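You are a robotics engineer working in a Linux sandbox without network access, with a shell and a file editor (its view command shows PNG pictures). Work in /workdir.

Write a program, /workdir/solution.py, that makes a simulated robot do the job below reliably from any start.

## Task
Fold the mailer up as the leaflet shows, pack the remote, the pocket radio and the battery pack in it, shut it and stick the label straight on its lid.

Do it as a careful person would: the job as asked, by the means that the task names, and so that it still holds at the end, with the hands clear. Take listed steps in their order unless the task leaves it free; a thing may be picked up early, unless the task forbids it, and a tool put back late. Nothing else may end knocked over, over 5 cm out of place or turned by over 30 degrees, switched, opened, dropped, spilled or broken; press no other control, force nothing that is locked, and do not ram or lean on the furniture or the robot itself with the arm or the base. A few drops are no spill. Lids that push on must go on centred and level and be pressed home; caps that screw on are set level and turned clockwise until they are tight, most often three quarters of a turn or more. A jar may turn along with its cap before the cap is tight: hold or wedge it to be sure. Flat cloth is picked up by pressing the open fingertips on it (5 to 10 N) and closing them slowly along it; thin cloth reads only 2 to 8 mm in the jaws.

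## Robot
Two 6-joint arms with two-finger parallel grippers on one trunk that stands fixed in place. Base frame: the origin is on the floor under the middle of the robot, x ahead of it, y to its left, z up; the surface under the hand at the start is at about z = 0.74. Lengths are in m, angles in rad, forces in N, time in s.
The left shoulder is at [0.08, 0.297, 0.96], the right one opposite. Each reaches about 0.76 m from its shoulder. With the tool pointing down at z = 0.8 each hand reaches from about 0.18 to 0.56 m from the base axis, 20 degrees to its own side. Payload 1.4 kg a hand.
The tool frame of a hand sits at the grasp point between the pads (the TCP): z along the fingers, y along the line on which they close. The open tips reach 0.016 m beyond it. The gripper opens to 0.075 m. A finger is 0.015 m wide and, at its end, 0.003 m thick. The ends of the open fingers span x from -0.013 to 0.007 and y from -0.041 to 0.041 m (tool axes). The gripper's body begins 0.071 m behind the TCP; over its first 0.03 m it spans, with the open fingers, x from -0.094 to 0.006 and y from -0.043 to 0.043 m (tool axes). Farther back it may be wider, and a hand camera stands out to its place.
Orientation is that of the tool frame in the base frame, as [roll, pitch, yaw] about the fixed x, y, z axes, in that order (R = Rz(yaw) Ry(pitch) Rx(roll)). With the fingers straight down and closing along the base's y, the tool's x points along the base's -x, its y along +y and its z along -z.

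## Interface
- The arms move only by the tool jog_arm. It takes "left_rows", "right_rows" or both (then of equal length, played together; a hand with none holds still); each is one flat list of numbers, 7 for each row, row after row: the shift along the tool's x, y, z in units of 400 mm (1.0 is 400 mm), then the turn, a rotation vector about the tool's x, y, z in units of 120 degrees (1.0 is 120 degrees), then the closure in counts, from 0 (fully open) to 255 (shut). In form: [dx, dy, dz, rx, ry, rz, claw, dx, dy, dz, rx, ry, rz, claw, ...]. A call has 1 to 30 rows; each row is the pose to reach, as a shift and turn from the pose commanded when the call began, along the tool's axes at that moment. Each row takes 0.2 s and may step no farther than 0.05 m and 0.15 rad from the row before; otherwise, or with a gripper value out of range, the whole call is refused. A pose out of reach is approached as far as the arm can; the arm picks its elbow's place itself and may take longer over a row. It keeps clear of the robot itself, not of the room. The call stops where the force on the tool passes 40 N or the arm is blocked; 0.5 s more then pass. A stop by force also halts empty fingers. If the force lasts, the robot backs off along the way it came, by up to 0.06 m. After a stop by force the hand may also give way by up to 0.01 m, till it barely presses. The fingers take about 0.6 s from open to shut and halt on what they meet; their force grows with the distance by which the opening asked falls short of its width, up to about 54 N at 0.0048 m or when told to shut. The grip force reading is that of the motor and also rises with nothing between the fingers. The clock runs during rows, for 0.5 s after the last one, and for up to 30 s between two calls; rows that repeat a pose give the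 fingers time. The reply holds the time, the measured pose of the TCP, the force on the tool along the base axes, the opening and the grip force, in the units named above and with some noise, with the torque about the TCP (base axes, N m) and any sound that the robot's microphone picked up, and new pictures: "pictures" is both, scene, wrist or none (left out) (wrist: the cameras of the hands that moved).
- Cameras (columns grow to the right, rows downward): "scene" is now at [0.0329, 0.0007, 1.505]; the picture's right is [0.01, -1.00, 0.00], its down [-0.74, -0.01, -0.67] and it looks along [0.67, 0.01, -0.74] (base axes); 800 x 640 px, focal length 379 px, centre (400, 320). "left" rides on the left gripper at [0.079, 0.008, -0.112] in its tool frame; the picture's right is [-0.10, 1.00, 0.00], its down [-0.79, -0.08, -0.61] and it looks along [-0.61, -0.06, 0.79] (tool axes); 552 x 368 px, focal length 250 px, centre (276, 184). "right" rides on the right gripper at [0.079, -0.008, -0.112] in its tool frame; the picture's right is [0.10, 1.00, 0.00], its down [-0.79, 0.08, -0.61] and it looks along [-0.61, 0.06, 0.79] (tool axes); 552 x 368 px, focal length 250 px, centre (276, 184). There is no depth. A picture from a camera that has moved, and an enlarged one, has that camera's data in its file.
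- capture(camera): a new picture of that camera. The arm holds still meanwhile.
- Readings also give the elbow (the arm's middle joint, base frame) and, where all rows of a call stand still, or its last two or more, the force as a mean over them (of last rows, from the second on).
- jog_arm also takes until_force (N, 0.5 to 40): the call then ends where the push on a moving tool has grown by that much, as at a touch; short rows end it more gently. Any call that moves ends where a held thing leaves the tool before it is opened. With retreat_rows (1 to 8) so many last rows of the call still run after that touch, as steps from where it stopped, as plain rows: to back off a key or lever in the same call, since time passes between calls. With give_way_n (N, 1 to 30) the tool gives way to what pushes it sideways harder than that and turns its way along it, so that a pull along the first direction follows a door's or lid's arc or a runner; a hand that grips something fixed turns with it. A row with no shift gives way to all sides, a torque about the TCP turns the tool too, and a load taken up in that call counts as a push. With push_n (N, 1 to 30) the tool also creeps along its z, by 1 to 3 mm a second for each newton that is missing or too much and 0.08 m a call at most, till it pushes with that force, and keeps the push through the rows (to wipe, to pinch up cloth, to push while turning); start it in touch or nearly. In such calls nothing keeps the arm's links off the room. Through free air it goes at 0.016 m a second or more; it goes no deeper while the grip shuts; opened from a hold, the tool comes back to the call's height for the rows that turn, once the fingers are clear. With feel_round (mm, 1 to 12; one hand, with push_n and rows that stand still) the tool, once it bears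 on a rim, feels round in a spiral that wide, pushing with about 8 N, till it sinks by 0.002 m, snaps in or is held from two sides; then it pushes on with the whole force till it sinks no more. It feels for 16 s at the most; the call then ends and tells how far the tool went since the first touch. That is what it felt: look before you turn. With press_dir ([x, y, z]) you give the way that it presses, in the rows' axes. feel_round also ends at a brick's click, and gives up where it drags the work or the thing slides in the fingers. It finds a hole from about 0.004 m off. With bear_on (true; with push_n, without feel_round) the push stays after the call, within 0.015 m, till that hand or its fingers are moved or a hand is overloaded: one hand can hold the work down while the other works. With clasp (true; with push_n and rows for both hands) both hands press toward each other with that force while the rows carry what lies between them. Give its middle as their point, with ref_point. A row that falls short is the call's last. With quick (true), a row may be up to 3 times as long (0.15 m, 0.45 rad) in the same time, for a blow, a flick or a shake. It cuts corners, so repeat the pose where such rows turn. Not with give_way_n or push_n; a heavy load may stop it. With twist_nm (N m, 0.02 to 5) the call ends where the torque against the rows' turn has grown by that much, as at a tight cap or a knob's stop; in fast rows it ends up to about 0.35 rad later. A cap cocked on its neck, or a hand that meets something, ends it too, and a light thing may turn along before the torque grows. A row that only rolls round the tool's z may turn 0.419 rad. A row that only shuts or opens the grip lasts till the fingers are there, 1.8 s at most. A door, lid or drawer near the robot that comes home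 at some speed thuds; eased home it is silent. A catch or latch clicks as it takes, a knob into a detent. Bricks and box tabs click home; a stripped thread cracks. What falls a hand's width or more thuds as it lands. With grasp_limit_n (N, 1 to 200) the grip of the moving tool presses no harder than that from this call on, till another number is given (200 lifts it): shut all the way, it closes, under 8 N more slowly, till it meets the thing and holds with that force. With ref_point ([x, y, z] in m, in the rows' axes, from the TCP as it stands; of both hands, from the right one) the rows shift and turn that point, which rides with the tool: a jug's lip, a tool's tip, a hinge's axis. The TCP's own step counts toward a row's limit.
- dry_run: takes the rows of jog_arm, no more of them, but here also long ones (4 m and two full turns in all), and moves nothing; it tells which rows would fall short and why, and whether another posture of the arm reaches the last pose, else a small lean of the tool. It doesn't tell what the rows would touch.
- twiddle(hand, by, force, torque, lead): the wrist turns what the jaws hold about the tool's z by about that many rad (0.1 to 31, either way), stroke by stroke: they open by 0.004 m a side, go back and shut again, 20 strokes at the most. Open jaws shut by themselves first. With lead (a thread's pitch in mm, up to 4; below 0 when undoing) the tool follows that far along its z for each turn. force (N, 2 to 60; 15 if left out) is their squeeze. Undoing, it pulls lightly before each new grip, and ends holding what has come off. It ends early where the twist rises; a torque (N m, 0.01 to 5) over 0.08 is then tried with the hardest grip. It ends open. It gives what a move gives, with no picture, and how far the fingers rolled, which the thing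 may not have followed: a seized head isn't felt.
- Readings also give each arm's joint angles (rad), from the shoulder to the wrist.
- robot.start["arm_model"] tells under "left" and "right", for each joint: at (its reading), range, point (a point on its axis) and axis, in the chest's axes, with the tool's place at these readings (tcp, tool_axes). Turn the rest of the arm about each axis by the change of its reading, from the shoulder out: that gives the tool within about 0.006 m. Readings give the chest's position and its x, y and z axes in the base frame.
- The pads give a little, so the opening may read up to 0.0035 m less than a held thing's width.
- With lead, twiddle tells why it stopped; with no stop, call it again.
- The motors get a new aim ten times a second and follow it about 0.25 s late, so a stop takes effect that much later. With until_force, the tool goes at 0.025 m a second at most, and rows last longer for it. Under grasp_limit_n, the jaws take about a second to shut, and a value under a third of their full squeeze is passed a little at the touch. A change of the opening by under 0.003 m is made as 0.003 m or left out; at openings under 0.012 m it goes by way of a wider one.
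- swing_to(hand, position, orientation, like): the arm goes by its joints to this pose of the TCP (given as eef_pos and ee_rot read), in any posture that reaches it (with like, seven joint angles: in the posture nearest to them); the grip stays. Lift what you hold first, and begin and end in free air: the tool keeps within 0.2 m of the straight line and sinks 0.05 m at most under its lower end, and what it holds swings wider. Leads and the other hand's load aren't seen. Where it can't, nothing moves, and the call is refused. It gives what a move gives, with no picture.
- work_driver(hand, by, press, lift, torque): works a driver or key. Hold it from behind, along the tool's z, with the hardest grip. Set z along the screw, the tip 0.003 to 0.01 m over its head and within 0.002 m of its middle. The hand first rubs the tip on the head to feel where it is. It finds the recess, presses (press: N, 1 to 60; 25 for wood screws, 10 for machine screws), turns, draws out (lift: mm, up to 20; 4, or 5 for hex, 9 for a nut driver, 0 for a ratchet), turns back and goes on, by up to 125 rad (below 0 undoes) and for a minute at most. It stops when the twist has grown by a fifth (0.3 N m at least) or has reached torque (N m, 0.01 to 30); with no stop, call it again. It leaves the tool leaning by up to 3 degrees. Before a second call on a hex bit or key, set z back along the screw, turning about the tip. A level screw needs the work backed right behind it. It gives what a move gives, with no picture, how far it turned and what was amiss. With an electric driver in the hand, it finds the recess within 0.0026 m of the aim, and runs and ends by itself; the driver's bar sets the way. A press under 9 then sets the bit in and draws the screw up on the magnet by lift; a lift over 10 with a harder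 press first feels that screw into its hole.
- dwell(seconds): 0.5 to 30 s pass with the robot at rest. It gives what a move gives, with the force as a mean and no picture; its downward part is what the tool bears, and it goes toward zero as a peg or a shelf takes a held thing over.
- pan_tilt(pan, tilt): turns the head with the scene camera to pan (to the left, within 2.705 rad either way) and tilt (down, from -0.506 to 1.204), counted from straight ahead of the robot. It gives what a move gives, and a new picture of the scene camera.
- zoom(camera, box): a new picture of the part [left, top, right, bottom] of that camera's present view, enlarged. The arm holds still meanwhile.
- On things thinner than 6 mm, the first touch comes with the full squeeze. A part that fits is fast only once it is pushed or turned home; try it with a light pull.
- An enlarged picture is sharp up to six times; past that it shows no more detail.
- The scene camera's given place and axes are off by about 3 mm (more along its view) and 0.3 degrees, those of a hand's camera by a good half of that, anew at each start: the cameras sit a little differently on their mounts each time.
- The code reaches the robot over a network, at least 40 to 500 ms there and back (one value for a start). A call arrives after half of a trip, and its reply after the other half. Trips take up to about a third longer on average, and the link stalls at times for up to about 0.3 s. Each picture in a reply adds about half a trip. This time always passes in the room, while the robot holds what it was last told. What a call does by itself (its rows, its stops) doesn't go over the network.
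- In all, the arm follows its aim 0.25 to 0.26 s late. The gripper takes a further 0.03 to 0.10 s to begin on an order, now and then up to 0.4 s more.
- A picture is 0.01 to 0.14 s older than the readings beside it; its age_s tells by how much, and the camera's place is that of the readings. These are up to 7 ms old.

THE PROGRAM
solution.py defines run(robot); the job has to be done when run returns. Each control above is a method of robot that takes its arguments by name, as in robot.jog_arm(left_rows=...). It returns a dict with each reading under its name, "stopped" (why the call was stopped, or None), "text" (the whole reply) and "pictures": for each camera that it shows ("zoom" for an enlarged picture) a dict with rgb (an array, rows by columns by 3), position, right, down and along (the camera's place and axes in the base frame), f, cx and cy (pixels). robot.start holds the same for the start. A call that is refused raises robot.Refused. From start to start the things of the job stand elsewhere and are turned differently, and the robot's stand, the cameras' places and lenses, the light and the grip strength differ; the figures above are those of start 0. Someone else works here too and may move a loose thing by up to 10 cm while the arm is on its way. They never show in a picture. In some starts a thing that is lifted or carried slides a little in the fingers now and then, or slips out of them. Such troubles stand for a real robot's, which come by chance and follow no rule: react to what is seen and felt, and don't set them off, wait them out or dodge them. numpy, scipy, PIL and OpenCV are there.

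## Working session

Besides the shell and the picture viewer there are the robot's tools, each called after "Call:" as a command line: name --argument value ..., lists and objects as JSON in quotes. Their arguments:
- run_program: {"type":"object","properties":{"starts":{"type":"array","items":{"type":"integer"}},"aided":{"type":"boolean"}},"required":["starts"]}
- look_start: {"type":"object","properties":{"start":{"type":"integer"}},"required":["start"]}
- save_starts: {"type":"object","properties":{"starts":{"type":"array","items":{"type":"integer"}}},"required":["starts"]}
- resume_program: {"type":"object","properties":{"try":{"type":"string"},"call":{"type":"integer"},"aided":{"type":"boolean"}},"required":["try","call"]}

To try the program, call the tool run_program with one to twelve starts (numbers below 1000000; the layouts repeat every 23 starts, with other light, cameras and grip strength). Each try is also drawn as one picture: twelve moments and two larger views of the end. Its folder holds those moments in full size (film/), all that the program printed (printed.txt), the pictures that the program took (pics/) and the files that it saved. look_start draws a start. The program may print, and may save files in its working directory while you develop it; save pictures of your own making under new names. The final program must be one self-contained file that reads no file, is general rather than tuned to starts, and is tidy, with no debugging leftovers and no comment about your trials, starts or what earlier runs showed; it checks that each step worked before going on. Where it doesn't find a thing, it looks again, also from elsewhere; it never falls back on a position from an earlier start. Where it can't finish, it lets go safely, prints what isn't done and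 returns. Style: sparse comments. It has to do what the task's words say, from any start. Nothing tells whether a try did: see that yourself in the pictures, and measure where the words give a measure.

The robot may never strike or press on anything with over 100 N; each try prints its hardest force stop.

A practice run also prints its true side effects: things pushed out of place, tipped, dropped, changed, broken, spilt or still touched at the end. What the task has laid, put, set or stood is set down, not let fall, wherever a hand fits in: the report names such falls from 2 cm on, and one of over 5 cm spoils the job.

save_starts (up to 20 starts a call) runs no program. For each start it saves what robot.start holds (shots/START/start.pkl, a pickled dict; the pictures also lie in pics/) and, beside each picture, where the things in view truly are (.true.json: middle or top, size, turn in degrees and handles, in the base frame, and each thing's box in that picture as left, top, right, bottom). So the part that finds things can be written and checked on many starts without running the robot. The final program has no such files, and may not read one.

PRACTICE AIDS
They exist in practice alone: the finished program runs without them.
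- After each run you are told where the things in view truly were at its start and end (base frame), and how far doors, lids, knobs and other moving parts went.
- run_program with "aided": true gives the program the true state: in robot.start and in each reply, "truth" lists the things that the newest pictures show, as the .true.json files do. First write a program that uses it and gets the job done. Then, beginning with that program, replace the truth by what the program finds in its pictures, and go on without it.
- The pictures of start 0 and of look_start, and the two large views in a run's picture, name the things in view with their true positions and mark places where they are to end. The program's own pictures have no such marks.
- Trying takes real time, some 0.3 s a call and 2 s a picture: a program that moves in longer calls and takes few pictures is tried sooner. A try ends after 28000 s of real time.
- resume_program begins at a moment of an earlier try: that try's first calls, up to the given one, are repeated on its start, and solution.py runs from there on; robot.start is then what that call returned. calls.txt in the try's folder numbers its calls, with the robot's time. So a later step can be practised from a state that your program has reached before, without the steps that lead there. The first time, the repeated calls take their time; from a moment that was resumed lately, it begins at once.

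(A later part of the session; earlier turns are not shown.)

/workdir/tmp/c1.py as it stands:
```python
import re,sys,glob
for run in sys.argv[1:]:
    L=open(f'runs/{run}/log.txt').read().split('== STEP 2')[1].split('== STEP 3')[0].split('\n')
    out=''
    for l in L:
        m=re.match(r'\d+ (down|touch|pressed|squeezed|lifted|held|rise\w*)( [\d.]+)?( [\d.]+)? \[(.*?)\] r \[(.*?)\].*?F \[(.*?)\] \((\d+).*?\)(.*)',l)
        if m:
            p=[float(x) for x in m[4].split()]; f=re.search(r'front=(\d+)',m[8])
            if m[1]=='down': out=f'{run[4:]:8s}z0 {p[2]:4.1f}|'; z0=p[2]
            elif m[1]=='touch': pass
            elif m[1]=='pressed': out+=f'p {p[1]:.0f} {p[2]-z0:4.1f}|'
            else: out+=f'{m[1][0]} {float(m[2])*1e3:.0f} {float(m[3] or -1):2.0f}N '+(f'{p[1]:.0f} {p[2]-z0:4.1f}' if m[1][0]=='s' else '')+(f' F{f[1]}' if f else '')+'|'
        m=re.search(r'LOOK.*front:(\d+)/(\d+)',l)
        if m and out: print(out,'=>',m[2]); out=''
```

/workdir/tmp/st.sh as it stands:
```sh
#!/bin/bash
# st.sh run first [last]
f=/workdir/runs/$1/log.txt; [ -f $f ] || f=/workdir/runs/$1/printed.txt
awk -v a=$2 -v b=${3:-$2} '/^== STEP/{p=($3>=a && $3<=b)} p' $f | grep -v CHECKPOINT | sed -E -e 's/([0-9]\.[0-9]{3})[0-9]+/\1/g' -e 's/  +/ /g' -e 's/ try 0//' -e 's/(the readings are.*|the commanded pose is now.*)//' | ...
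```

```bash
cd /workdir && for s in 27 34 37; do echo "#### $s"; W=190 tmp/st.sh 061_start$s 2 2; done
```

```text
#### 27
== STEP 2 crease the front wall
69 down -10 [ 29.254 -137.940 1.285] l [-28 -101 6] aim [-29 -101 4] F [-1 -0 4] (390 61 -90) 
72 squeezed 0.067 12.1 [ 43.269 -130.014 -1.489 ] l [-43 -96 -1] aim [-39 -115 -29] F [-0 -3 19] (396 63 -91) 
73 lifted 21 0.056 0.1 [ 43.847 -121.146 18.492 ] l [-43 -94 9] aim [-40 -90 -21] F [-2 -6 16] (396 63 -91) 
74 waited 0.056 l [-43 -94 10] aim [-40 -90 -21] F [1 -3 17] (396 63 -91) 
78 LOOK12 share 0.86 at [394 61 -91] moved [3 1 -1] err [-4 -2 -0] front:1/0 | 
crease the front wall: 14 degrees short
83 down -10 [ 27.171 -136.891 1.045] l [-26 -100 6] aim [-29 -101 4] F [-1 -0 5] (398 63 -91) 
86 squeezed 0.067 11.9 [ 42.95 -129.217 -1.599] l [-42 -95 -1] aim [-38 -116 -30] F [-1 -4 18] (405 65 -92) 
87 lifted 21 0.056 0.1 [ 43.277 -121.219 18.637 ] l [-43 -95 10] aim [-39 -91 -22] F [0 -3 17] (405 64 -92) 
88 waited 0.056 l [-43 -95 10] aim [-39 -91 -22] F [1 -2 17] (405 64 -92) 
92 LOOK13 share 0.87 at [407 63 -93] moved [7 2 -2] err [-4 -2 0] front:3/2 | 
crease the front wall: 12 degrees short
97 down 0 [ 28.537 -137.324 -0.508] l [-28 -101 5] aim [-31 -102 3] F [-1 -1 5] (411 65 -93) 
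 ! 100 jog_arm ['stopped in row 1 (left hand): the force on the tool passed its limit at 40 N (
crease the front wall: a hand met something
105 LOOK14 share 0.86 at [417 65 -94] moved [4 2 -1] err [-4 -2 -0] front:3/nan | 
110 down -15 [ 27.298 -137.952 1.572] l [-26 -101 6] aim [-28 -101 4] F [-3 -1 6] (421 67 -94) front=3
113 squeezed 0.067 11.8 [ 33.918 -128.677 -1.274 ] l [-33 -95 -1] aim [-25 -117 -36] F [0 -3 20] (425 68 -95) 
114 lifted 21 0.056 0.0 [ 34.511 -121.693 18.736] l [-34 -95 10] aim [-27 -92 -27] F [-2 -5 19] (425 68 -95) 
115 waited 0.056 l [-34 -95 10] aim [-27 -92 -27] F [-0 -3 18] (425 68 -95) 
119 LOOK15 share 0.87 at [421 66 -95] moved [1 1 -1] err [-4 -2 0] front:3/2 | 
crease the front wall: 12 degrees short
slide {'left': array([-0.14 , -0.06 , 0.003]), 'right': array([ 0.2 , -0.02 , 0.003])} 4 [0.387 0.06 ] -90.000
122 down l [-138 -64 1] aim [-141 -67 -6] F [-1 -3 10] (425 68 -95) 
122 down r [200 -24 2] aim [203 -25 -9] F [-0 1 7] (425 68 -95) 
123 slid lag [-9.873 5.510 1.213] l [-118 -100 2] aim [-120 -131 -4] F [-1 8 8] (403 60 -92) 
123 slid lag [-1.470 0.750 0.421] r [213 -35 3] aim [228 -40 -8] F [-1 -2 4] (403 60 -92) 
125 LOOK16 share 0.84 at [399 59 -91] moved [9 -2 -1] err [-4 -1 1] | 
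slide {'left': array([-0.14 , -0.06 , 0.003]), 'right': array([ 0.2 , -0.02 , 0.003])} 3 [0.387 0.06 ] -90.000
128 down l [-139 -65 1] aim [-141 -66 -4] F [1 0 10] (403 60 -92) 
128 down r [200 -24 2] aim [203 -25 -8] F [1 -2 7] (403 60 -92) 
129 slid lag [-8.655 3.595 1.278] l [-136 -72 2] aim [-143 -105 -4] F [-1 5 8] (398 60 -91) 
129 slid lag [-0.538 -0.223 0.267] r [199 -30 3] aim [203 -50 -9] F [0 5 5] (398 60 -91) 
131 LOOK17 share 0.87 at [395 58 -91] moved [7 -2 -1] err [-3 -2 -0] | 
136 down -5 [ 28.318 -140.024 0.168] l [-28 -103 5] aim [-30 -101 4] F [1 1 5] (398 60 -91) 
140 squeezed 0.067 13.6 [ 43.447 -130.189 -2.397 ] l [-43 -97 -2] aim [-47 -120 -28] F [-2 -3 21] (406 62 -93) 
141 lifted 21 0.056 0.1 [ 44.986 -120.209 17.823] l [-44 -93 9] aim [-46 -93 -20] F [-1 -5 19] (406 62 -93) 
142 waited 0.056 l [-44 -93 9] aim [-46 -93 -20] F [1 -1 18] (406 62 -93) 
146 LOOK18 share 0.87 at [405 60 -93] moved [4 2 -1] err [-4 -2 0] front:3/2 | 
crease the front wall: 12 degrees short
151 down -10 [ 28.348 -139.950 0.866] l [-27 -103 6] aim [-29 -101 4] F [-2 0 5] (409 62 -93) 
154 squeezed 0.067 11.1 [ 39.651 -129.550 -1.903] l [-39 -96 -1] aim [-36 -118 -31] F [0 -2 20] (412 63 -93) 
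155 lifted 21 0.056 0.1 [ 40.920 -121.670 18.298] l [-40 -95 9] aim [-37 -92 -23] F [1 -1 19] (412 63 -93) 
156 waited 0.056 l [-40 -95 9] aim [-37 -92 -23] F [0 -3 19] (412 63 -93) 
160 LOOK19 share 0.87 at [411 62 -93] moved [4 2 -1] err [-4 -2 1] front:4/3 | 
crease the front wall: 11 degrees short
GAVE UP crease the front wall ['insist:2477']
#### 34
== STEP 2 crease the front wall
61 down -10 [ 31.422 -138.412 1.574] r [30 -101 7] aim [29 -101 3] F [2 -1 3] (432 4 -87) 
64 squeezed 0.067 11.8 [ 47.617 -129.694 -0.086] r [47 -96 1] aim [47 -116 -46] F [1 -3 20] (442 2 -85) 
65 lifted 18 0.056 0.1 [ 47.732 -121.540 17.523] r [47 -94 10] aim [47 -93 -39] F [-4 2 16] (443 3 -85) 
66 waited 0.056 r [47 -95 10] aim [47 -93 -39] F [-2 -1 17] (443 3 -85) 
70 LOOK12 share 0.87 at [450 4 -85] moved [3 -2 2] err [6 2 -0] front:1/0 | 
crease the front wall: 14 degrees short
75 down -10 [ 30.177 -138.110 1.674] r [29 -101 7] aim [29 -101 3] F [0 0 3] (444 2 -85) 
78 squeezed 0.066 10.8 [ 43.616 -130.258 -0.014] r [43 -97 1] aim [43 -117 -48] F [-1 -2 18] (451 2 -84) 
79 lifted 18 0.059 14.5 [ 43.386 -124.990 18.180] r [43 -96 10] aim [44 -96 -40] F [-2 -2 18] (451 2 -84) front=16
80 lifted 26 0.056 0.1 [ 43.914 -118.862 24.068 ] r [44 -93 13] aim [56 -88 -35] F [-0 -4 17] (451 2 -84) front=0
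81 waited 0.056 r [44 -93 13] aim [56 -88 -35] F [-1 -4 18] (451 2 -84) 
85 LOOK13 share 0.87 at [460 4 -84] moved [6 -1 1] err [6 2 -0] front:1/0 | 
crease the front wall: 14 degrees short
90 down 0 [ 29.469 -137.578 -0.063] r [30 -100 5] aim [31 -102 2] F [-0 1 4] (454 2 -84) 
93 squeezed 0.067 12.7 [ 48.000 -130.008 -1.284 ] r [48 -96 -0] aim [57 -125 -45] F [0 -2 19] (463 0 -82) 
 ! 94 jog_arm ['stopped in row 2 (right hand): the force on the tool passed its limit at 40 N (
crease the front wall: a hand met something
99 LOOK14 share 0.86 at [473 2 -82] moved [6 -3 2] err [6 2 -0] front:1/nan | 
slide {'left': array([-0.14 , -0.06 , 0.003]), 'right': array([ 0.2 , -0.02 , 0.003])} 4 [0.433 0. ] -90.0
102 down l [-139 -64 2] aim [-144 -67 -9] F [-0 -2 6] (467 0 -82) 
102 down r [196 -21 2] aim [201 -27 -13] F [1 1 10] (467 0 -82) 
103 slid lag [-0.986 3.876 0.127] l [-149 -85 3] aim [-165 -108 -8] F [2 6 5] (439 2 -86) 
103 slid lag [-18.053 -8.064 0.303] r [185 -74 3] aim [190 -116 -10] F [1 5 6] (439 2 -86) 
105 LOOK15 share 0.88 at [445 4 -86] moved [8 4 3] err [6 2 -0] | 
slide {'left': array([-0.12 , -0.1 , 0.003]), 'right': array([0.2 , 0.02 , 0.003])} 3 [0.433 0. ] -90.000
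108 down l [-122 -103 2] aim [-123 -106 -6] F [-3 -5 8] (439 2 -86) 
108 down r [199 18 2] aim [201 13 -13] F [1 -2 9] (439 2 -86) 
109 slid lag [0.550 1.843 0.030] l [-122 -108 3] aim [-136 -127 -7] F [1 3 5] (435 1 -87) 
109 slid lag [-15.661 -5.991 0.081] r [200 5 3] aim [209 -34 -13] F [-0 5 5] (435 1 -87) 
111 LOOK16 share 0.87 at [441 3 -87] moved [7 2 2] err [6 2 -0] | 
116 down -15 [ 28.121 -137.677 2.399] r [27 -101 7] aim [28 -101 3] F [3 -1 4] (435 1 -87) 
119 squeezed 0.066 11.3 [ 41.094 -129.997 0.690] r [41 -97 1] aim [36 -114 -51] F [1 -2 21] (445 -1 -86) 
120 lifted 18 0.056 0.2 [ 40.892 -121.769 17.978] r [40 -95 10] aim [37 -93 -42] F [-2 -1 17] (446 0 -86) 
121 waited 0.056 r [40 -95 10] aim [37 -93 -42] F [-1 -1 17] (446 0 -86) 
125 LOOK17 share 0.87 at [455 2 -86] moved [6 -1 2] err [6 2 0] front:1/0 | 
crease the front wall: 14 degrees short
130 down -5 [ 28.091 -137.491 0.572] r [28 -100 6] aim [30 -101 2] F [2 -1 4] (449 0 -86) 
133 squeezed 0.067 11.4 [ 41.316 -130.200 -0.709] r [41 -97 0] aim [47 -120 -46] F [0 -2 20] (456 -2 -84) 
134 lifted 18 0.055 0.1 [ 41.279 -122.357 16.784] r [41 -95 9] aim [47 -96 -40] F [0 -4 20] (457 -2 -84) 
135 waited 0.055 r [41 -95 9] aim [47 -96 -40] F [0 -4 19] (457 -2 -84) 
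139 LOOK18 share 0.87 at [464 -0 -84] moved [4 -2 1] err [6 2 -0] front:1/0 | 
crease the front wall: 14 degrees short
144 down -10 [ 27.834 -138.098 1.278] r [27 -101 6] aim [29 -102 2] F [2 -2 4] (458 -2 -84) 
147 squeezed 0.066 11.5 [ 38.367 -130.409 0.123] r [38 -97 1] aim [38 -120 -50] F [1 -1 20] (465 -3 -83) 
148 lifted 18 0.059 13.5 [ 38.007 -125.125 18.031] r [38 -96 10] aim [39 -97 -43] F [3 -8 19] (466 -2 -83) front=16
149 lifted 25 0.056 0.1 [ 38.416 -119.474 23.642] r [38 -93 13] aim [51 -92 -37] F [-4 3 16] (465 -2 -83) front=0
150 waited 0.056 r [38 -93 13] aim [51 -92 -37] F [-1 -2 19] (465 -2 -83) 
154 LOOK19 share 0.85 at [472 -1 -84] moved [3 -1 1] err [6 2 -1] front:1/0 | 
crease the front wall: 14 degrees short
GAVE UP crease the front wall ['insist:2477']
#### 37
== STEP 2 crease the front wall
114 down -10 [ 28.999 -132.852 2.414] r [28 -96 8] aim [29 -101 3] F [-4 3 1] (427 4 -91) 
117 squeezed 0.067 13.9 [ 42.483 -128.058 -0.377] r [42 -95 0] aim [41 -111 -46] F [-0 -4 19] (440 0 -89) 
118 lifted 19 0.059 15.5 [ 42.365 -124.035 19.761] r [42 -95 11] aim [42 -89 -39] F [-1 -4 17] (441 0 -89) front=18
119 lifted 30 0.056 0.1 [ 43.733 -117.016 27.875] r [43 -92 15] aim [54 -79 -35] F [0 -5 17] (441 0 -89) front=0
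120 waited 0.056 r [43 -92 15] aim [54 -79 -35] F [-0 -4 16] (441 0 -89) 
124 LOOK22 share 0.87 at [441 -4 -89] moved [4 -3 2] err [-4 -4 0] front:2/2 | 
crease the front wall: 13 degrees short
129 down -10 [ 30.388 -133.506 1.954] r [30 -96 8] aim [29 -101 3] F [2 -3 4] (445 0 -89) 
132 squeezed 0.067 13.0 [ 43.907 -128.338 0.040] r [44 -95 1] aim [42 -114 -48] F [-1 -3 19] (458 -3 -86) front=3
133 lifted 18 0.056 0.1 [ 43.753 -121.835 18.124 ] r [43 -95 10] aim [43 -92 -41] F [3 -9 16] (459 -3 -86) 
134 waited 0.056 r [43 -94 10] aim [43 -92 -41] F [1 -5 15] (459 -3 -86) 
138 LOOK23 share 0.88 at [455 -8 -87] moved [0 -4 2] err [-4 -5 -1] front:2/2 | 
crease the front wall: 13 degrees short
143 down 0 [ 30.452 -132.924 0.278] r [31 -96 6] aim [31 -101 2] F [2 -2 3] (459 -3 -86) 
 ! 146 jog_arm ['stopped in row 1 (right hand): the force on the tool passed its limit at 40 N (
crease the front wall: a hand met something
151 LOOK24 share 0.86 at [469 -11 -84] moved [3 -4 2] err [-4 -5 -0] front:2/nan | 
slide {'left': array([-0.12 , -0.1 , 0.003]), 'right': array([0.2 , 0.02 , 0.003])} 4 [0.421 0. ] -89.999
154 down l [-120 -101 3] aim [-124 -103 -9] F [-0 -0 9] (473 -6 -84) front=0
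154 down r [199 20 3] aim [200 9 -15] F [1 7 9] (473 -6 -84) 
155 slid lag [-6.558 3.291 0.064] l [-144 -134 3] aim [-162 -157 -7] F [2 4 4] (438 6 -87) 
155 slid lag [-18. -6.692 0.487] r [179 -34 3] aim [182 -74 -12] F [0 6 6] (438 6 -87) 
157 LOOK25 share 0.89 at [434 1 -88] moved [8 2 2] err [-4 -5 -1] | 
slide {'left': array([-0.12 , -0.1 , 0.003]), 'right': array([0.2 , 0.02 , 0.003])} 3 [0.421 0. ] -90.0
160 down l [-122 -102 2] aim [-123 -102 -7] F [3 1 7] (438 6 -87) 
160 down r [199 19 2] aim [201 14 -12] F [1 -4 8] (438 6 -87) 
161 slid lag [-4.232 2.258 0.001] l [-122 -108 3] aim [-135 -130 -7] F [2 6 5] (434 6 -88) 
161 slid lag [-18.205 -5.876 0.280] r [197 11 3] aim [204 -30 -12] F [-1 7 6] (434 6 -88) 
163 LOOK26 share 0.88 at [430 2 -88] moved [8 1 2] err [-4 -4 0] | 
168 down -15 [ 27.274 -139.021 2.649] r [26 -102 8] aim [28 -101 3] F [-0 0 4] (434 6 -88) 
171 squeezed 0.067 13.7 [ 38.391 -129.322 0.962] r [38 -95 2] aim [32 -110 -50] F [1 -4 20] (441 5 -87) front=3
172 lifted 19 0.056 0.1 [ 37.803 -120.380 18.276] r [37 -93 10] aim [34 -89 -42] F [-2 -1 18] (442 6 -87) 
173 waited 0.056 r [37 -93 10] aim [34 -89 -42] F [-3 -0 17] (443 6 -87) 
177 LOOK27 share 0.89 at [440 1 -87] moved [3 -1 1] err [-4 -4 -1] front:2/2 | 
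crease the front wall: 13 degrees short
182 down -5 [ 27.264 -136.949 0.806] r [27 -100 6] aim [30 -101 2] F [2 -0 4] (444 5 -86) 
185 squeezed 0.067 8.1 [ 39.755 -126.241 -0.694] r [39 -93 0] aim [41 -116 -45] F [3 -3 20] (452 3 -85) 
186 lifted 18 0.056 0.0 [ 39.832 -120.754 16.974] r [40 -94 9] aim [40 -93 -39] F [1 -6 18] (453 4 -85) 
187 waited 0.056 r [40 -93 9] aim [40 -93 -39] F [1 -4 19] (453 4 -85) 
191 LOOK28 share 0.87 at [451 -1 -85] moved [3 -2 1] err [-4 -5 -0] front:2/2 | 
crease the front wall: 13 degrees short
196 down -10 [ 26.655 -135.460 1.712] r [26 -98 7] aim [29 -101 3] F [2 -1 4] (455 4 -85) 
199 squeezed 0.066 14.4 [ 38.407 -126.629 -0.564 ] r [38 -93 0] aim [34 -116 -49] F [2 -4 20] (463 2 -84) 
200 lifted 18 0.056 0.0 [ 37.687 -122.194 16.318] r [37 -95 9] aim [35 -95 -43] F [-2 1 20] (464 2 -84) 
201 waited 0.056 r [37 -95 9] aim [35 -95 -43] F [-1 -1 18] (464 2 -84) 
205 LOOK29 share 0.87 at [463 -4 -84] moved [5 -3 2] err [-4 -5 -1] front:2/2 | 
crease the front wall: 13 degrees short
GAVE UP crease the front wall ['insist:2477']
```

```bash
cd /workdir && for s in 24 25 28 30 32 35 38 39 42; do echo "#### $s"; W=150 tmp/st.sh 061_start$s 2 2 | grep -E "down [-0-9]|squeezed|lifted|LOOK.*front|stopped" | sed -E 's/ aim \[[^]]*\]//; s/share.*front:/front:/' | grep -v waited; done; ls runs | sed -E 's/_start.*//' | uniq -c | tail -25 | tr '\n' ' '
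```

```text
#### 24
70 down -10 [ 29.011 -139.796 1.795] l [-28 -103 7] F [0 1 3] (388 129 -92) 
73 squeezed 0.067 11.6 [ 45.328 -130.094 -0.003] l [-45 -97 1] F [-1 -2 20] (394 131 -94) 
74 lifted 21 0.056 0.0 [ 45.745 -120.495 19.903] l [-45 -94 11] F [0 -3 17] (395 130 -94) 
79 LOOK14 front:1/0 | 
83 down -10 [ 29.703 -139.387 1.781] l [-29 -102 7] F [0 0 4] (396 130 -94) 
86 squeezed 0.067 10.5 [ 43.305 -129.493 -0.598 ] l [-42 -96 0] F [-1 -1 19] (402 131 -95) 
87 lifted 21 0.056 0.0 [ 43.54 -120.95 19.426] l [-43 -94 10] F [0 -3 19] (403 130 -95) 
92 LOOK15 front:3/2 | 
97 down 0 [ 29.233 -139.977 0.285 ] l [-29 -103 5] F [0 -1 4] (405 131 -95) 
100 squeezed 0.068 14.9 [ 42.558 -130.012 -1.374] l [-42 -96 -0] F [2 -1 20] (411 132 -96) front=3
101 lifted 20 0.061 20.8 [ 42.740 -122.569 21.060] l [-42 -93 12] F [1 -4 17] (413 132 -96) front=22
102 lifted 33 0.060 15.5 [ 43.831 -115.999 33.429] l [-44 -90 18] F [2 -6 16] (413 132 -96) front=34
103 lifted 46 0.060 14.8 [ 43.781 -106.082 45.398] l [-44 -84 25] F [2 -8 17] (413 132 -96) front=47
108 LOOK16 front:21/22 | front=22
#### 25
83 down -10 [ 29.982 -137.731 1.786] r [29 -101 7] F [1 -0 5] (391 3 -92) 
86 squeezed 0.066 7.5 [ 44.135 -128.918 0.202] r [44 -96 1] F [-1 -2 18] (400 1 -91) 
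87 lifted 20 0.056 0.1 [ 43.806 -119.462 18.211] r [43 -93 10] F [-0 -3 15] (402 1 -91) 
92 LOOK17 front:0/0 | 
97 down -10 [ 29.655 -137.747 1.969] r [29 -101 7] F [1 0 2] (404 1 -91) 
100 squeezed 0.067 10.2 [ 46.007 -129.903 0.316] r [46 -96 1] F [-2 -2 19] (411 -1 -89) 
101 lifted 19 0.060 16.8 [ 44.894 -123.519 19.010] r [45 -95 11] F [-3 -1 18] (412 0 -89) front=17
102 lifted 30 0.056 0.0 [ 45.960 -115.630 27.473] r [46 -90 15] F [1 -8 18] (412 0 -89) front=1
107 LOOK18 front:3/3 | 
118 down 0 [ 31.049 -138.308 0.390] r [31 -101 6] F [-1 0 3] (391 4 -90) 
121 squeezed 0.067 9.7 [ 47.808 -128.871 -0.544] r [48 -95 1] F [-2 -1 20] (400 0 -88) front=4
122 lifted 20 0.061 27.6 [ 46.797 -122.508 19.305] r [47 -93 11] F [-6 -1 17] (402 0 -88) front=22
123 lifted 31 0.06 18.0 [ 46.388 -116.157 31.122] r [46 -89 18] F [-1 -7 17] (402 0 -88) front=35
124 lifted 42 0.059 17.7 [ 45.883 -107.970 41.369] r [46 -84 23] F [-2 -7 18] (402 0 -88) front=48
 ! 126 jog_arm ['stopped in row 3 (right hand): the held thing left the tool; 
131 LOOK20 front:23/24 | front=24
#### 28
79 down -10 [ 30.223 -137.418 1.653] r [29 -100 7] F [-0 1 4] (388 -4 -88) 
82 squeezed 0.066 10.7 [ 45.531 -129.427 0.083] r [45 -96 1] F [1 -2 19] (396 -5 -87) 
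83 lifted 21 0.056 0.0 [ 46.191 -120.062 18.985] r [45 -93 10] F [-0 -4 16] (398 -5 -87) 
88 LOOK19 front:1/0 | 
93 down -10 [ 29.530 -137.819 1.810] r [29 -101 7] F [-2 1 4] (400 -5 -87) 
96 squeezed 0.066 10.2 [ 42.418 -130.42 -0.509] r [42 -97 0] F [0 -3 19] (407 -8 -86) 
97 lifted 20 0.056 0.0 [ 42.590 -119.930 18.892] r [42 -93 10] F [-2 -1 17] (409 -7 -86) 
102 LOOK20 front:1/0 | 
107 down 0 [ 30.146 -138.372 0.214 ] r [30 -101 5] F [1 -0 3] (412 -7 -86) 
110 squeezed 0.067 11.0 [ 43.633 -129.578 -1.574] r [43 -96 -1] F [0 -3 19] (417 -9 -85) 
111 lifted 20 0.060 17.8 [ 44.197 -122.112 18.904] r [44 -93 10] F [-0 -5 17] (419 -8 -84) front=18
112 lifted 32 0.060 16.7 [ 45.451 -115.948 31.266] r [45 -89 17] F [0 -8 19] (420 -8 -84) front=30
113 lifted 44 0.060 16.8 [ 45.974 -106.912 42.532] r [46 -84 23] F [-4 -0 15] (420 -8 -84) front=42
118 LOOK21 front:19/20 | front=20
#### 30
105 down -10 [ 29.654 -138.937 1.816] r [29 -102 7] F [3 -1 6] (390 -2 -91) 
108 squeezed 0.067 12.7 [ 45.532 -129.778 -1.186] r [45 -96 -1] F [1 -2 18] (396 -3 -90) 
109 lifted 21 0.058 0.1 [ 46.209 -121.061 19.259] r [45 -93 10] F [2 -5 13] (398 -3 -90) 
110 lifted 34 0.057 0.0 [ 45.991 -113.801 30.868] r [46 -89 16] F [-2 -1 15] (398 -3 -90) 
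115 LOOK19 front:1/0 | 
120 down -10 [ 29.536 -140.229 1.667] r [29 -103 6] F [1 -0 4] (398 -3 -90) 
123 squeezed 0.068 13.6 [ 41.971 -130.491 -1.038] r [41 -96 -1] F [0 -2 19] (402 -3 -89) 
124 lifted 21 0.058 0.1 [ 42.292 -121.470 18.910] r [42 -94 10] F [-1 -1 17] (403 -2 -89) 
125 lifted 34 0.057 0.0 [ 42.731 -114.165 30.806] r [43 -89 16] F [-0 -2 16] (403 -2 -89) 
130 LOOK20 front:1/0 | 
135 down 0 [ 30.352 -140.233 0.181] r [30 -103 5] F [-3 1 4] (403 -2 -89) 
138 squeezed 0.068 14.8 [ 44.661 -130.232 -2.503 ] r [45 -96 -2] F [2 -2 19] (408 -5 -88) 
139 lifted 21 0.058 0.1 [ 45.583 -117.996 17.541] r [45 -90 9] F [-3 -0 17] (410 -4 -88) 
140 lifted 34 0.058 0.1 [ 45.998 -110.520 30.685] r [46 -85 16] F [1 -7 17] (410 -4 -88) 
141 lifted 48 0.057 0.1 [ 45.625 -100.078 42.224] r [46 -79 22] F [1 -6 17] (410 -4 -88) 
146 LOOK21 front:1/0 | 
151 down -15 [ 28.054 -139.238 2.487] r [27 -102 7] F [-3 3 4] (410 -4 -88) 
154 squeezed 0.067 11.7 [ 42.562 -130.086 -0.732] r [42 -96 -0] F [-1 0 19] (415 -5 -88) 
155 lifted 21 0.056 0.1 [ 42.574 -119.477 18.632] r [42 -93 10] F [1 -4 16] (415 -4 -88) 
160 LOOK22 front:1/0 | 
165 down -5 [ 29.233 -140.371 0.962] r [29 -103 6] F [-2 2 6] (417 -4 -88) 
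168 squeezed 0.067 13.5 [ 39.231 -130.823 -2.011 ] r [39 -97 -2] F [-1 -1 18] (422 -5 -87) 
169 lifted 21 0.060 20.9 [ 40.054 -122.276 18.621 ] r [40 -93 9] F [0 -7 18] (423 -5 -87) front=19
170 lifted 34 0.060 19.7 [ 41.423 -114.257 32.415] r [41 -88 17] F [0 -8 18] (423 -5 -87) front=31
171 lifted 48 0.060 17.6 [ 41.202 -102.751 44.428] r [41 -81 24] F [-1 -5 18] (423 -5 -87) front=45
176 LOOK23 front:20/22 | front=22
#### 32
90 down -10 [ 29.739 -139.096 2.359] r [29 -102 7] F [2 -1 4] (430 -4 -93) 
93 squeezed 0.067 11.7 [ 44.431 -128.230 0.446] r [44 -95 1] F [-0 -2 20] (440 -7 -91) 
94 lifted 19 0.056 0.1 [ 43.959 -120.930 18.521] r [43 -94 11] F [-7 3 16] (440 -6 -91) 
99 LOOK19 front:1/0 | 
104 down -10 [ 29.499 -138.789 2.320] r [29 -102 7] F [-2 1 5] (441 -7 -91) 
107 squeezed 0.067 14.7 [ 43.669 -129.392 0.639 ] r [43 -96 1] F [1 -3 18] (449 -9 -90) 
108 lifted 19 0.060 16.7 [ 42.937 -123.426 19.481] r [42 -94 11] F [-1 -5 16] (451 -9 -90) front=17
109 lifted 28 0.056 0.1 [ 44.013 -116.301 27.342] r [44 -91 16] F [-5 3 17] (450 -9 -90) front=0
114 LOOK20 front:2/1 | 
119 down 0 [ 30.107 -138.882 1.091] r [30 -102 6] F [-1 1 4] (450 -9 -90) 
122 squeezed 0.067 14.0 [ 46.787 -129.210 -1.054] r [47 -96 -0] F [1 -4 21] (457 -11 -88) 
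123 lifted 18 0.059 14.5 [ 46.401 -123.017 18.629] r [46 -94 11] F [-3 -3 19] (459 -11 -88) front=16
124 lifted 27 0.058 14.3 [ 47.329 -118.622 27.548] r [47 -92 16] F [0 -7 18] (459 -11 -88) front=24
125 lifted 36 0.058 14.9 [ 47.634 -113.284 36.407] r [47 -88 21] F [-1 -5 19] (459 -11 -88) front=33
130 LOOK21 front:13/14 | front=14
141 down 22 [ 31.960 -140.031 2.841] r [34 -103 7] F [2 0 5] (434 6 -90) 
144 squeezed 0.066 10.0 [ 45.279 -126.625 1.271] r [46 -93 2] F [-0 -2 21] (437 6 -90) 
145 lifted 19 0.059 12.0 [ 45.353 -121.751 21.230] r [46 -93 13] F [-3 -0 20] (437 6 -89) front=32
146 lifted 28 0.059 12.0 [ 45.310 -118.563 29.989] r [46 -92 18] F [0 -6 19] (437 6 -89) front=41
147 lifted 38 0.059 11.5 [ 45.074 -112.386 39.098] r [45 -88 22] F [-1 -6 18] (438 6 -89) front=51
 ! 149 jog_arm ['stopped in row 3 (right hand): the held thing left the tool; 
154 LOOK23 front:25/26 | front=26
#### 35
38 down -10 [ 30.281 -137.768 1.808] r [30 -101 7] F [-5 3 2] (468 13 -93) 
41 squeezed 0.067 9.6 [ 41.696 -129.750 -0.963] r [41 -96 -0] F [0 -2 20] (475 11 -92) 
42 lifted 19 0.060 14.7 [ 41.540 -124.091 18.049] r [41 -95 10] F [-3 -1 18] (476 11 -92) front=17
43 lifted 28 0.056 0.0 [ 42.617 -117.402 25.935 ] r [42 -92 14] F [1 -6 16] (476 11 -92) front=1
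48 LOOK7 front:2/2 | 
53 down -10 [ 29.905 -138.654 1.631] r [29 -102 7] F [7 -5 4] (476 11 -92) 
56 squeezed 0.068 13.4 [ 45.541 -128.977 -1.267] r [45 -95 -1] F [-1 -1 19] (485 8 -90) 
57 lifted 18 0.060 13.6 [ 45.454 -124.14 18.036 ] r [45 -95 10] F [1 -4 17] (486 8 -90) front=18
58 lifted 27 0.059 14.0 [ 46.612 -120.208 26.158] r [46 -93 14] F [-2 -1 15] (486 8 -90) front=25
59 lifted 36 0.059 13.4 [ 47.234 -114.101 35.129] r [47 -89 19] F [-2 -3 17] (486 8 -90) front=33
64 LOOK8 front:12/14 | front=14
68 down 22 [ 33.120 -140.777 2.479] r [35 -104 7] F [-1 1 4] (487 8 -90) 
72 squeezed 0.067 9.7 [ 48.587 -128.096 -0.543] r [50 -95 0] F [-0 -3 20] (491 7 -89) 
73 lifted 18 0.060 14.3 [ 49.018 -121.552 18.151] r [49 -93 10] F [0 -5 19] (492 7 -89) front=32
74 lifted 26 0.059 10.5 [ 49.030 -118.019 25.707] r [49 -91 14] F [-0 -5 18] (492 7 -89) front=40
75 lifted 34 0.059 9.8 [ 48.692 -113.546 32.901] r [49 -88 18] F [1 -7 18] (492 7 -89) front=48
 ! 77 jog_arm ['stopped in row 3 (right hand): the held thing left the tool; 
82 LOOK9 front:22/24 | front=24
#### 38
103 down -10 [ 28.799 -138.211 1.628] r [28 -101 7] F [-4 3 2] (482 27 -88) 
106 squeezed 0.065 6.7 [ 45.436 -129.579 -1.326] r [45 -97 -1] F [0 -2 19] (491 25 -86) 
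107 lifted 18 0.060 16.9 [ 45.460 -125.163 16.399] r [45 -96 9] F [4 -10 16] (491 25 -86) front=16
108 lifted 25 0.056 0.0 [ 46.167 -120.014 22.126] r [46 -93 12] F [-4 1 18] (491 25 -87) front=0
113 LOOK21 front:2/0 | 
117 down -10 [ 30.759 -139.396 1.656] r [30 -102 6] F [-0 1 3] (494 25 -86) 
120 squeezed 0.066 10.0 [ 45.923 -130.200 -1.776] r [46 -97 -1] F [1 -3 19] (500 24 -85) 
121 lifted 17 0.060 16.6 [ 45.355 -123.912 15.801] r [45 -95 9] F [-7 5 16] (501 25 -85) front=16
122 lifted 24 0.060 15.3 [ 46.126 -121.748 21.949] r [46 -93 12] F [0 -5 16] (501 25 -85) front=21
123 lifted 30 0.060 15.1 [ 47.182 -117.401 29.199] r [47 -90 16] F [-5 5 17] (501 25 -85) front=27
128 LOOK22 front:10/10 | front=10
133 down 22 [ 32.068 -138.471 2.135] r [34 -101 7] F [-0 -0 2] (502 25 -85) 
136 squeezed 0.065 4.5 [ 44.165 -128.269 -0.995 ] r [45 -96 -0] F [-0 -2 20] (505 25 -85) 
137 lifted 17 0.059 18.2 [ 44.841 -122.364 16.615] r [45 -93 10] F [-0 -5 18] (506 25 -85) front=27
138 lifted 22 0.059 17.4 [ 44.982 -120.252 21.651] r [45 -92 12] F [1 -8 18] (506 25 -85) front=32
139 lifted 28 0.059 17.6 [ 44.897 -117.079 27.148] r [45 -90 15] F [2 -9 18] (506 25 -85) front=38
144 LOOK23 front:17/18 | front=18
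#### 39
83 down -10 [ 29.815 -137.018 1.344 ] l [-29 -100 6] F [-0 -0 3] (382 101 -92) 
86 squeezed 0.067 8.7 [ 43.29 -129.242 0.811] l [-43 -96 2] F [-1 -2 20] (390 104 -93) 
87 lifted 20 0.059 16.4 [ 41.972 -123.620 21.101] l [-42 -95 12] F [0 -5 18] (391 103 -93) front=18
88 lifted 31 0.056 0.2 [ 43.662 -115.595 29.619] l [-43 -91 17] F [1 -5 17] (391 103 -93) front=1
93 LOOK18 front:3/2 | 
97 down -10 [ 30.701 -139.570 1.473] l [-30 -102 6] F [-0 -1 3] (392 103 -93) 
100 squeezed 0.066 7.0 [ 46.802 -127.403 0.577] l [-46 -94 1] F [-0 -1 20] (401 106 -95) 
101 lifted 19 0.060 16.6 [ 45.504 -124.034 20.31 ] l [-45 -95 12] F [0 -6 19] (401 106 -95) front=21
102 lifted 30 0.060 15.8 [ 46.163 -118.223 31.487] l [-46 -91 18] F [2 -4 16] (401 106 -95) front=29
103 lifted 40 0.060 15.3 [ 46.638 -110.299 41.891] l [-47 -86 24] F [1 -5 16] (401 106 -95) front=39
108 LOOK19 front:18/18 | front=18
#### 42
58 down -10 [ 30.417 -137.496 2.094] r [30 -100 7] F [0 0 2] (417 5 -87) 
61 squeezed 0.066 11.7 [ 43.547 -128.575 -0.103 ] r [43 -95 0] F [-1 -2 19] (425 4 -86) 
62 lifted 20 0.056 0.1 [ 43.267 -121.496 17.965] r [43 -95 10] F [3 -7 17] (426 5 -86) 
67 LOOK11 front:1/0 | 
72 down -10 [ 30.237 -137.409 1.865 ] r [30 -100 7] F [6 -4 4] (427 4 -86) 
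75 squeezed 0.066 7.1 [ 43.850 -129.479 -0.344] r [43 -96 0] F [1 -1 20] (436 3 -85) 
76 lifted 19 0.056 0.0 [ 43.700 -122.551 18.311] r [43 -95 10] F [1 -4 16] (436 3 -85) 
81 LOOK12 front:1/0 | 
85 down 0 [ 30.792 -139.821 0.375] r [31 -103 5] F [-1 1 2] (437 3 -85) 
89 squeezed 0.067 15.0 [ 49.892 -128.832 -1.913] r [50 -95 -1] F [0 -2 19] (446 1 -83) 
90 lifted 19 0.060 20.3 [ 50.502 -123.167 17.724] r [50 -94 10] F [-1 -6 18] (448 1 -83) front=17
91 lifted 28 0.059 15.5 [ 51.683 -118.115 28.252] r [51 -91 16] F [1 -8 17] (448 1 -83) front=26
92 lifted 38 0.059 15.5 [ 52.342 -112.028 37.327] r [52 -87 21] F [-0 -5 17] (448 1 -83) front=35
97 LOOK13 front:11/12 | front=12
101 down 22 [ 32.392 -140.282 2.634] r [34 -103 7] F [0 -0 3] (448 1 -83) 
104 squeezed 0.065 2.6 [ 46.31 -128.681 0.209] r [47 -96 1] F [1 -3 20] (454 1 -82) 
105 lifted 18 0.059 15.9 [ 47.251 -121.570 19.208] r [48 -93 11] F [1 -6 19] (454 1 -82) front=33
106 lifted 27 0.059 15.7 [ 47.035 -117.964 27.232] r [48 -91 15] F [-0 -7 17] (454 1 -82) front=41
107 lifted 36 0.059 15.4 [ 47.036 -112.293 34.983] r [48 -87 19] F [-0 -6 17] (454 1 -82) front=49
 ! 109 jog_arm ['stopped in row 2 (right hand): the held thing left the tool; 
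114 LOOK14 front:24/26 | front=26
      1 036       1 037       1 038       1 039       1 040       1 041       1 042       1 043       1 044       1 045       1 046       1 047      12 048       1 049       1 050       6 051      12 052       1 053       1 054       1 055      11 057      12 058      12 059       8 060      12 061 
```

```bash
cd /workdir && sed -n '/^def by_corner/,/^def need_front/p' tmp/src_v5/g_fold.py; ls tmp | tr '\n' ' '; python3 tmp/c1.py $(ls runs | grep -E "^05[3-9]|^060" ) 2>&1 | cut -c1-150 | tail -70
```

```text
def by_corner(job, T, gap, corner, lean):
    """Lean a pose sideways, and shift it so that the corner of its nearer finger is at the given place."""
    R = rot(job.way(0, rad(lean), 0)) @ T[:3, :3]
    return pose(R, job.at(*corner) - R @ vec(0.0065, -np.sign(R[:, 1] @ job.way(0, 1, 0)) * gap / 2, TIP))


def front_pad(job, arm, angle, tilt, x, lean):
    """One open finger lies against the front wall's edge, its tip reaching under the wall."""
    s, slope = side_of(job, arm)[0], min(tilt, 90 - angle)
    y, z = front_edge(angle) + 14 * vec(sin(slope), -cos(slope))
    return by_corner(job, inward(job, arm, (0, 0, 0), 90, tilt, -90), 0.075, (s * x, y, max(z, 5)), s * lean)


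def front_push(job, arm, angle, *option):
    """The aim that drives the wall on; while the edge rides on the pad it is also pushed toward its crease."""
    along, across = np.interp(angle, (10, 25, 60, 140), (1, 7, 7, 5)), np.interp(angle, (10, 18, 35, 55), (2, 5, 5, 0))
    force = job.way(0, along * sin(angle) + across * cos(angle), along * cos(angle) - across * sin(angle))
    return arm.pressing(front_pad(job, arm, angle, *option), force, job.at(side_of(job, arm)[0] * option[1], *front_edge(angle)))


def crease_front(job):
    """One finger presses the base while the other draws the front wall's edge up."""
    bot, arm = job.bot, job.right

    def pinch(x, y, z, tilt):
        return by_corner(job, job.tool((0, 0, 0), 90, tilt, -90), arm.gap, (x, y, z), 22)

    def near_pad():
        return apply(inv(job.B) @ arm.now, [0.0065, -np.sign(arm.now[:3, 1] @ job.way(0, 1, 0)) * arm.gap / 2, TIP]) * 1000

    def follow_pad():
        job.B = shifted(job.B, job.way(0, near_pad()[1] - edge, 0) / 1000)

    def turned(angle):
        return hinge(job.at(0, -64, 1.5), job.way(-1, 0, 0), rad(angle)) @ pinch(x, edge, 0, 3)

    def lifted(angle):
        return arm.pressing(turned(angle), job.way(0, 2, -20), job.at(x, -60, 3))
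    edge = front_edge(job.angles.get('front', 0))[0]
    go(job, job.left, rest_pose(job.left))
    go(job, arm, pinch(30, -137, 35, 8), OPEN)
    bot.move({arm: pinch(30, -137, 6, 8)})
    bot.settle({arm: pinch(30, -137, 6, 8)}, 0.002, 1)
    bot.move({arm: arm.pressing(pinch(30, -137, 0, 8), -1.5 * UP, job.at(30, -137, 0))}, speed=0.04, rest=1)
    say(job, arm, f'down {near_pad()}')
    for ahead in (3, 8, 13, 18):
        bot.move({arm: arm.pressing(pinch(38 + ahead, edge + ahead, 0, 8), job.way(1.5, 1.5, -1.5), job.at(41, edge, 0))}, speed=0.04)
        say(job, arm, f'touch {near_pad()}')
        if near_pad()[1] > edge + 1.5:
            break
    follow_pad()
    x = near_pad()[0]
    early = (0, -2, 2, -4, 1)[job.tries]
    bot.move({arm: [arm.pressing(pinch(x, edge, 0, 3), job.way(0, 0.5, -4)), lifted(early - 2)]}, speed=0.08)
    say(job, arm, f'pressed {near_pad()}')
    for angle, gap in ((-2, 0.0715), (0, 0.068), (1.5, 0.0645), (3.5, 0.061)):
        bot.move({arm: (lifted(early + angle), claw_for(gap))}, grasp_limit_n=28, rest=1)
        say(job, arm, f'squeezed {arm.gap} {bot.reply["right_gripper_force"]} {near_pad()}')
    follow_pad()
    last = next(a for a in range(48, 0, -2) if arm.slack(arm.joints_for(turned(a), arm.q, -0.3)[0]) > 0.12)
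    for part in ((8, 14, 21), (28, 35), ((35 + last) / 2, last)):
        bot.move({arm: [(lifted(a), claw_for(0.057)) for a in part]}, speed=0.07, heed_slips=True)
        say(job, arm, f'lifted {arm.gap} {bot.reply["right_gripper_force"]} {near_pad()}')
        if bot.reply['stopped'] or arm.gap < 0.058:
            break
    bot.wait(4)
    say(job, arm, f'waited {arm.gap}')
    bot.move({arm: (shifted(arm.now, 0.002 * UP), claw_for(0.057))})
    bot.grip({arm: OPEN}, grasp_limit_n=200)
    bot.move({arm: [shifted(arm.aim, job.way(0, -0.012, 0.015)), pinch(x, -150, 70, 0)]})
    job.look(front=26)


def need_front_crease(job):
a1.py a2.py a3.py a4.py a5.py a6.py a7.py a8.py a9.py all.png b1.py b2.py b3.py bounds.pkl c1.py c2.py c3.py c4.py c5.py c6.py c7.py c8.py c9.py cal1.pkl cal1.py cal2.py cal3.py cal4.py e059.py e060.py e1.py e10.py e11.py e12.py e13.py e14.py e15.py e16.py e17.py e18.py e18b.py e19.py e19b.py e2.py e20.py e20b.py e21.py e21b.py e22.py e22b.py e23.py e23b.py e24.py e24b.py e25.py e25b.py e26.py e27.py e28.py e29.py e3.py e30.py e31.py e32.py e33.py e34.py e35.py e36.py e37.py e38.py e4.py e5.py e6.py e7.py e8.py e9.py ed.py fake.py fake2.py fake3.py fall.sh fitc.py fitc2.py fitc3.py fk.sh full.py full2.py g.py ik.py k.py lg.py lg2.py lg3.py lib.py lib1.py multi.py o1.txt o2.txt o3.txt o4.txt p1.py p2.py p3.py p4.py piv.py places.py pr.sh reach.py rect.png rect.py src_v1 src_v2 src_v3 src_v4 src_v5 src_v5b src_v6 st.sh sum.py t1.py t10.py t11.py t12.py t13.py t14.py t15.py t2.py t3.py t4.py t40.py t5.py t50.py t6.py t60.py t61.py t62.py t7.py t70.py t71.py t72.py t73.py t8.py t9.py v.png v2.png Traceback (most recent call last):
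  File "/workdir/tmp/c1.py", line 3, in <module>
    L=open(f'runs/{run}/log.txt').read().split('== STEP 2')[1].split('== STEP 3')[0].split('\n')
      ~~~~^^^^^^^^^^^^^^^^^^^^^^^
FileNotFoundError: [Errno 2] No such file or directory: 'runs/057_start12/log.txt'
```

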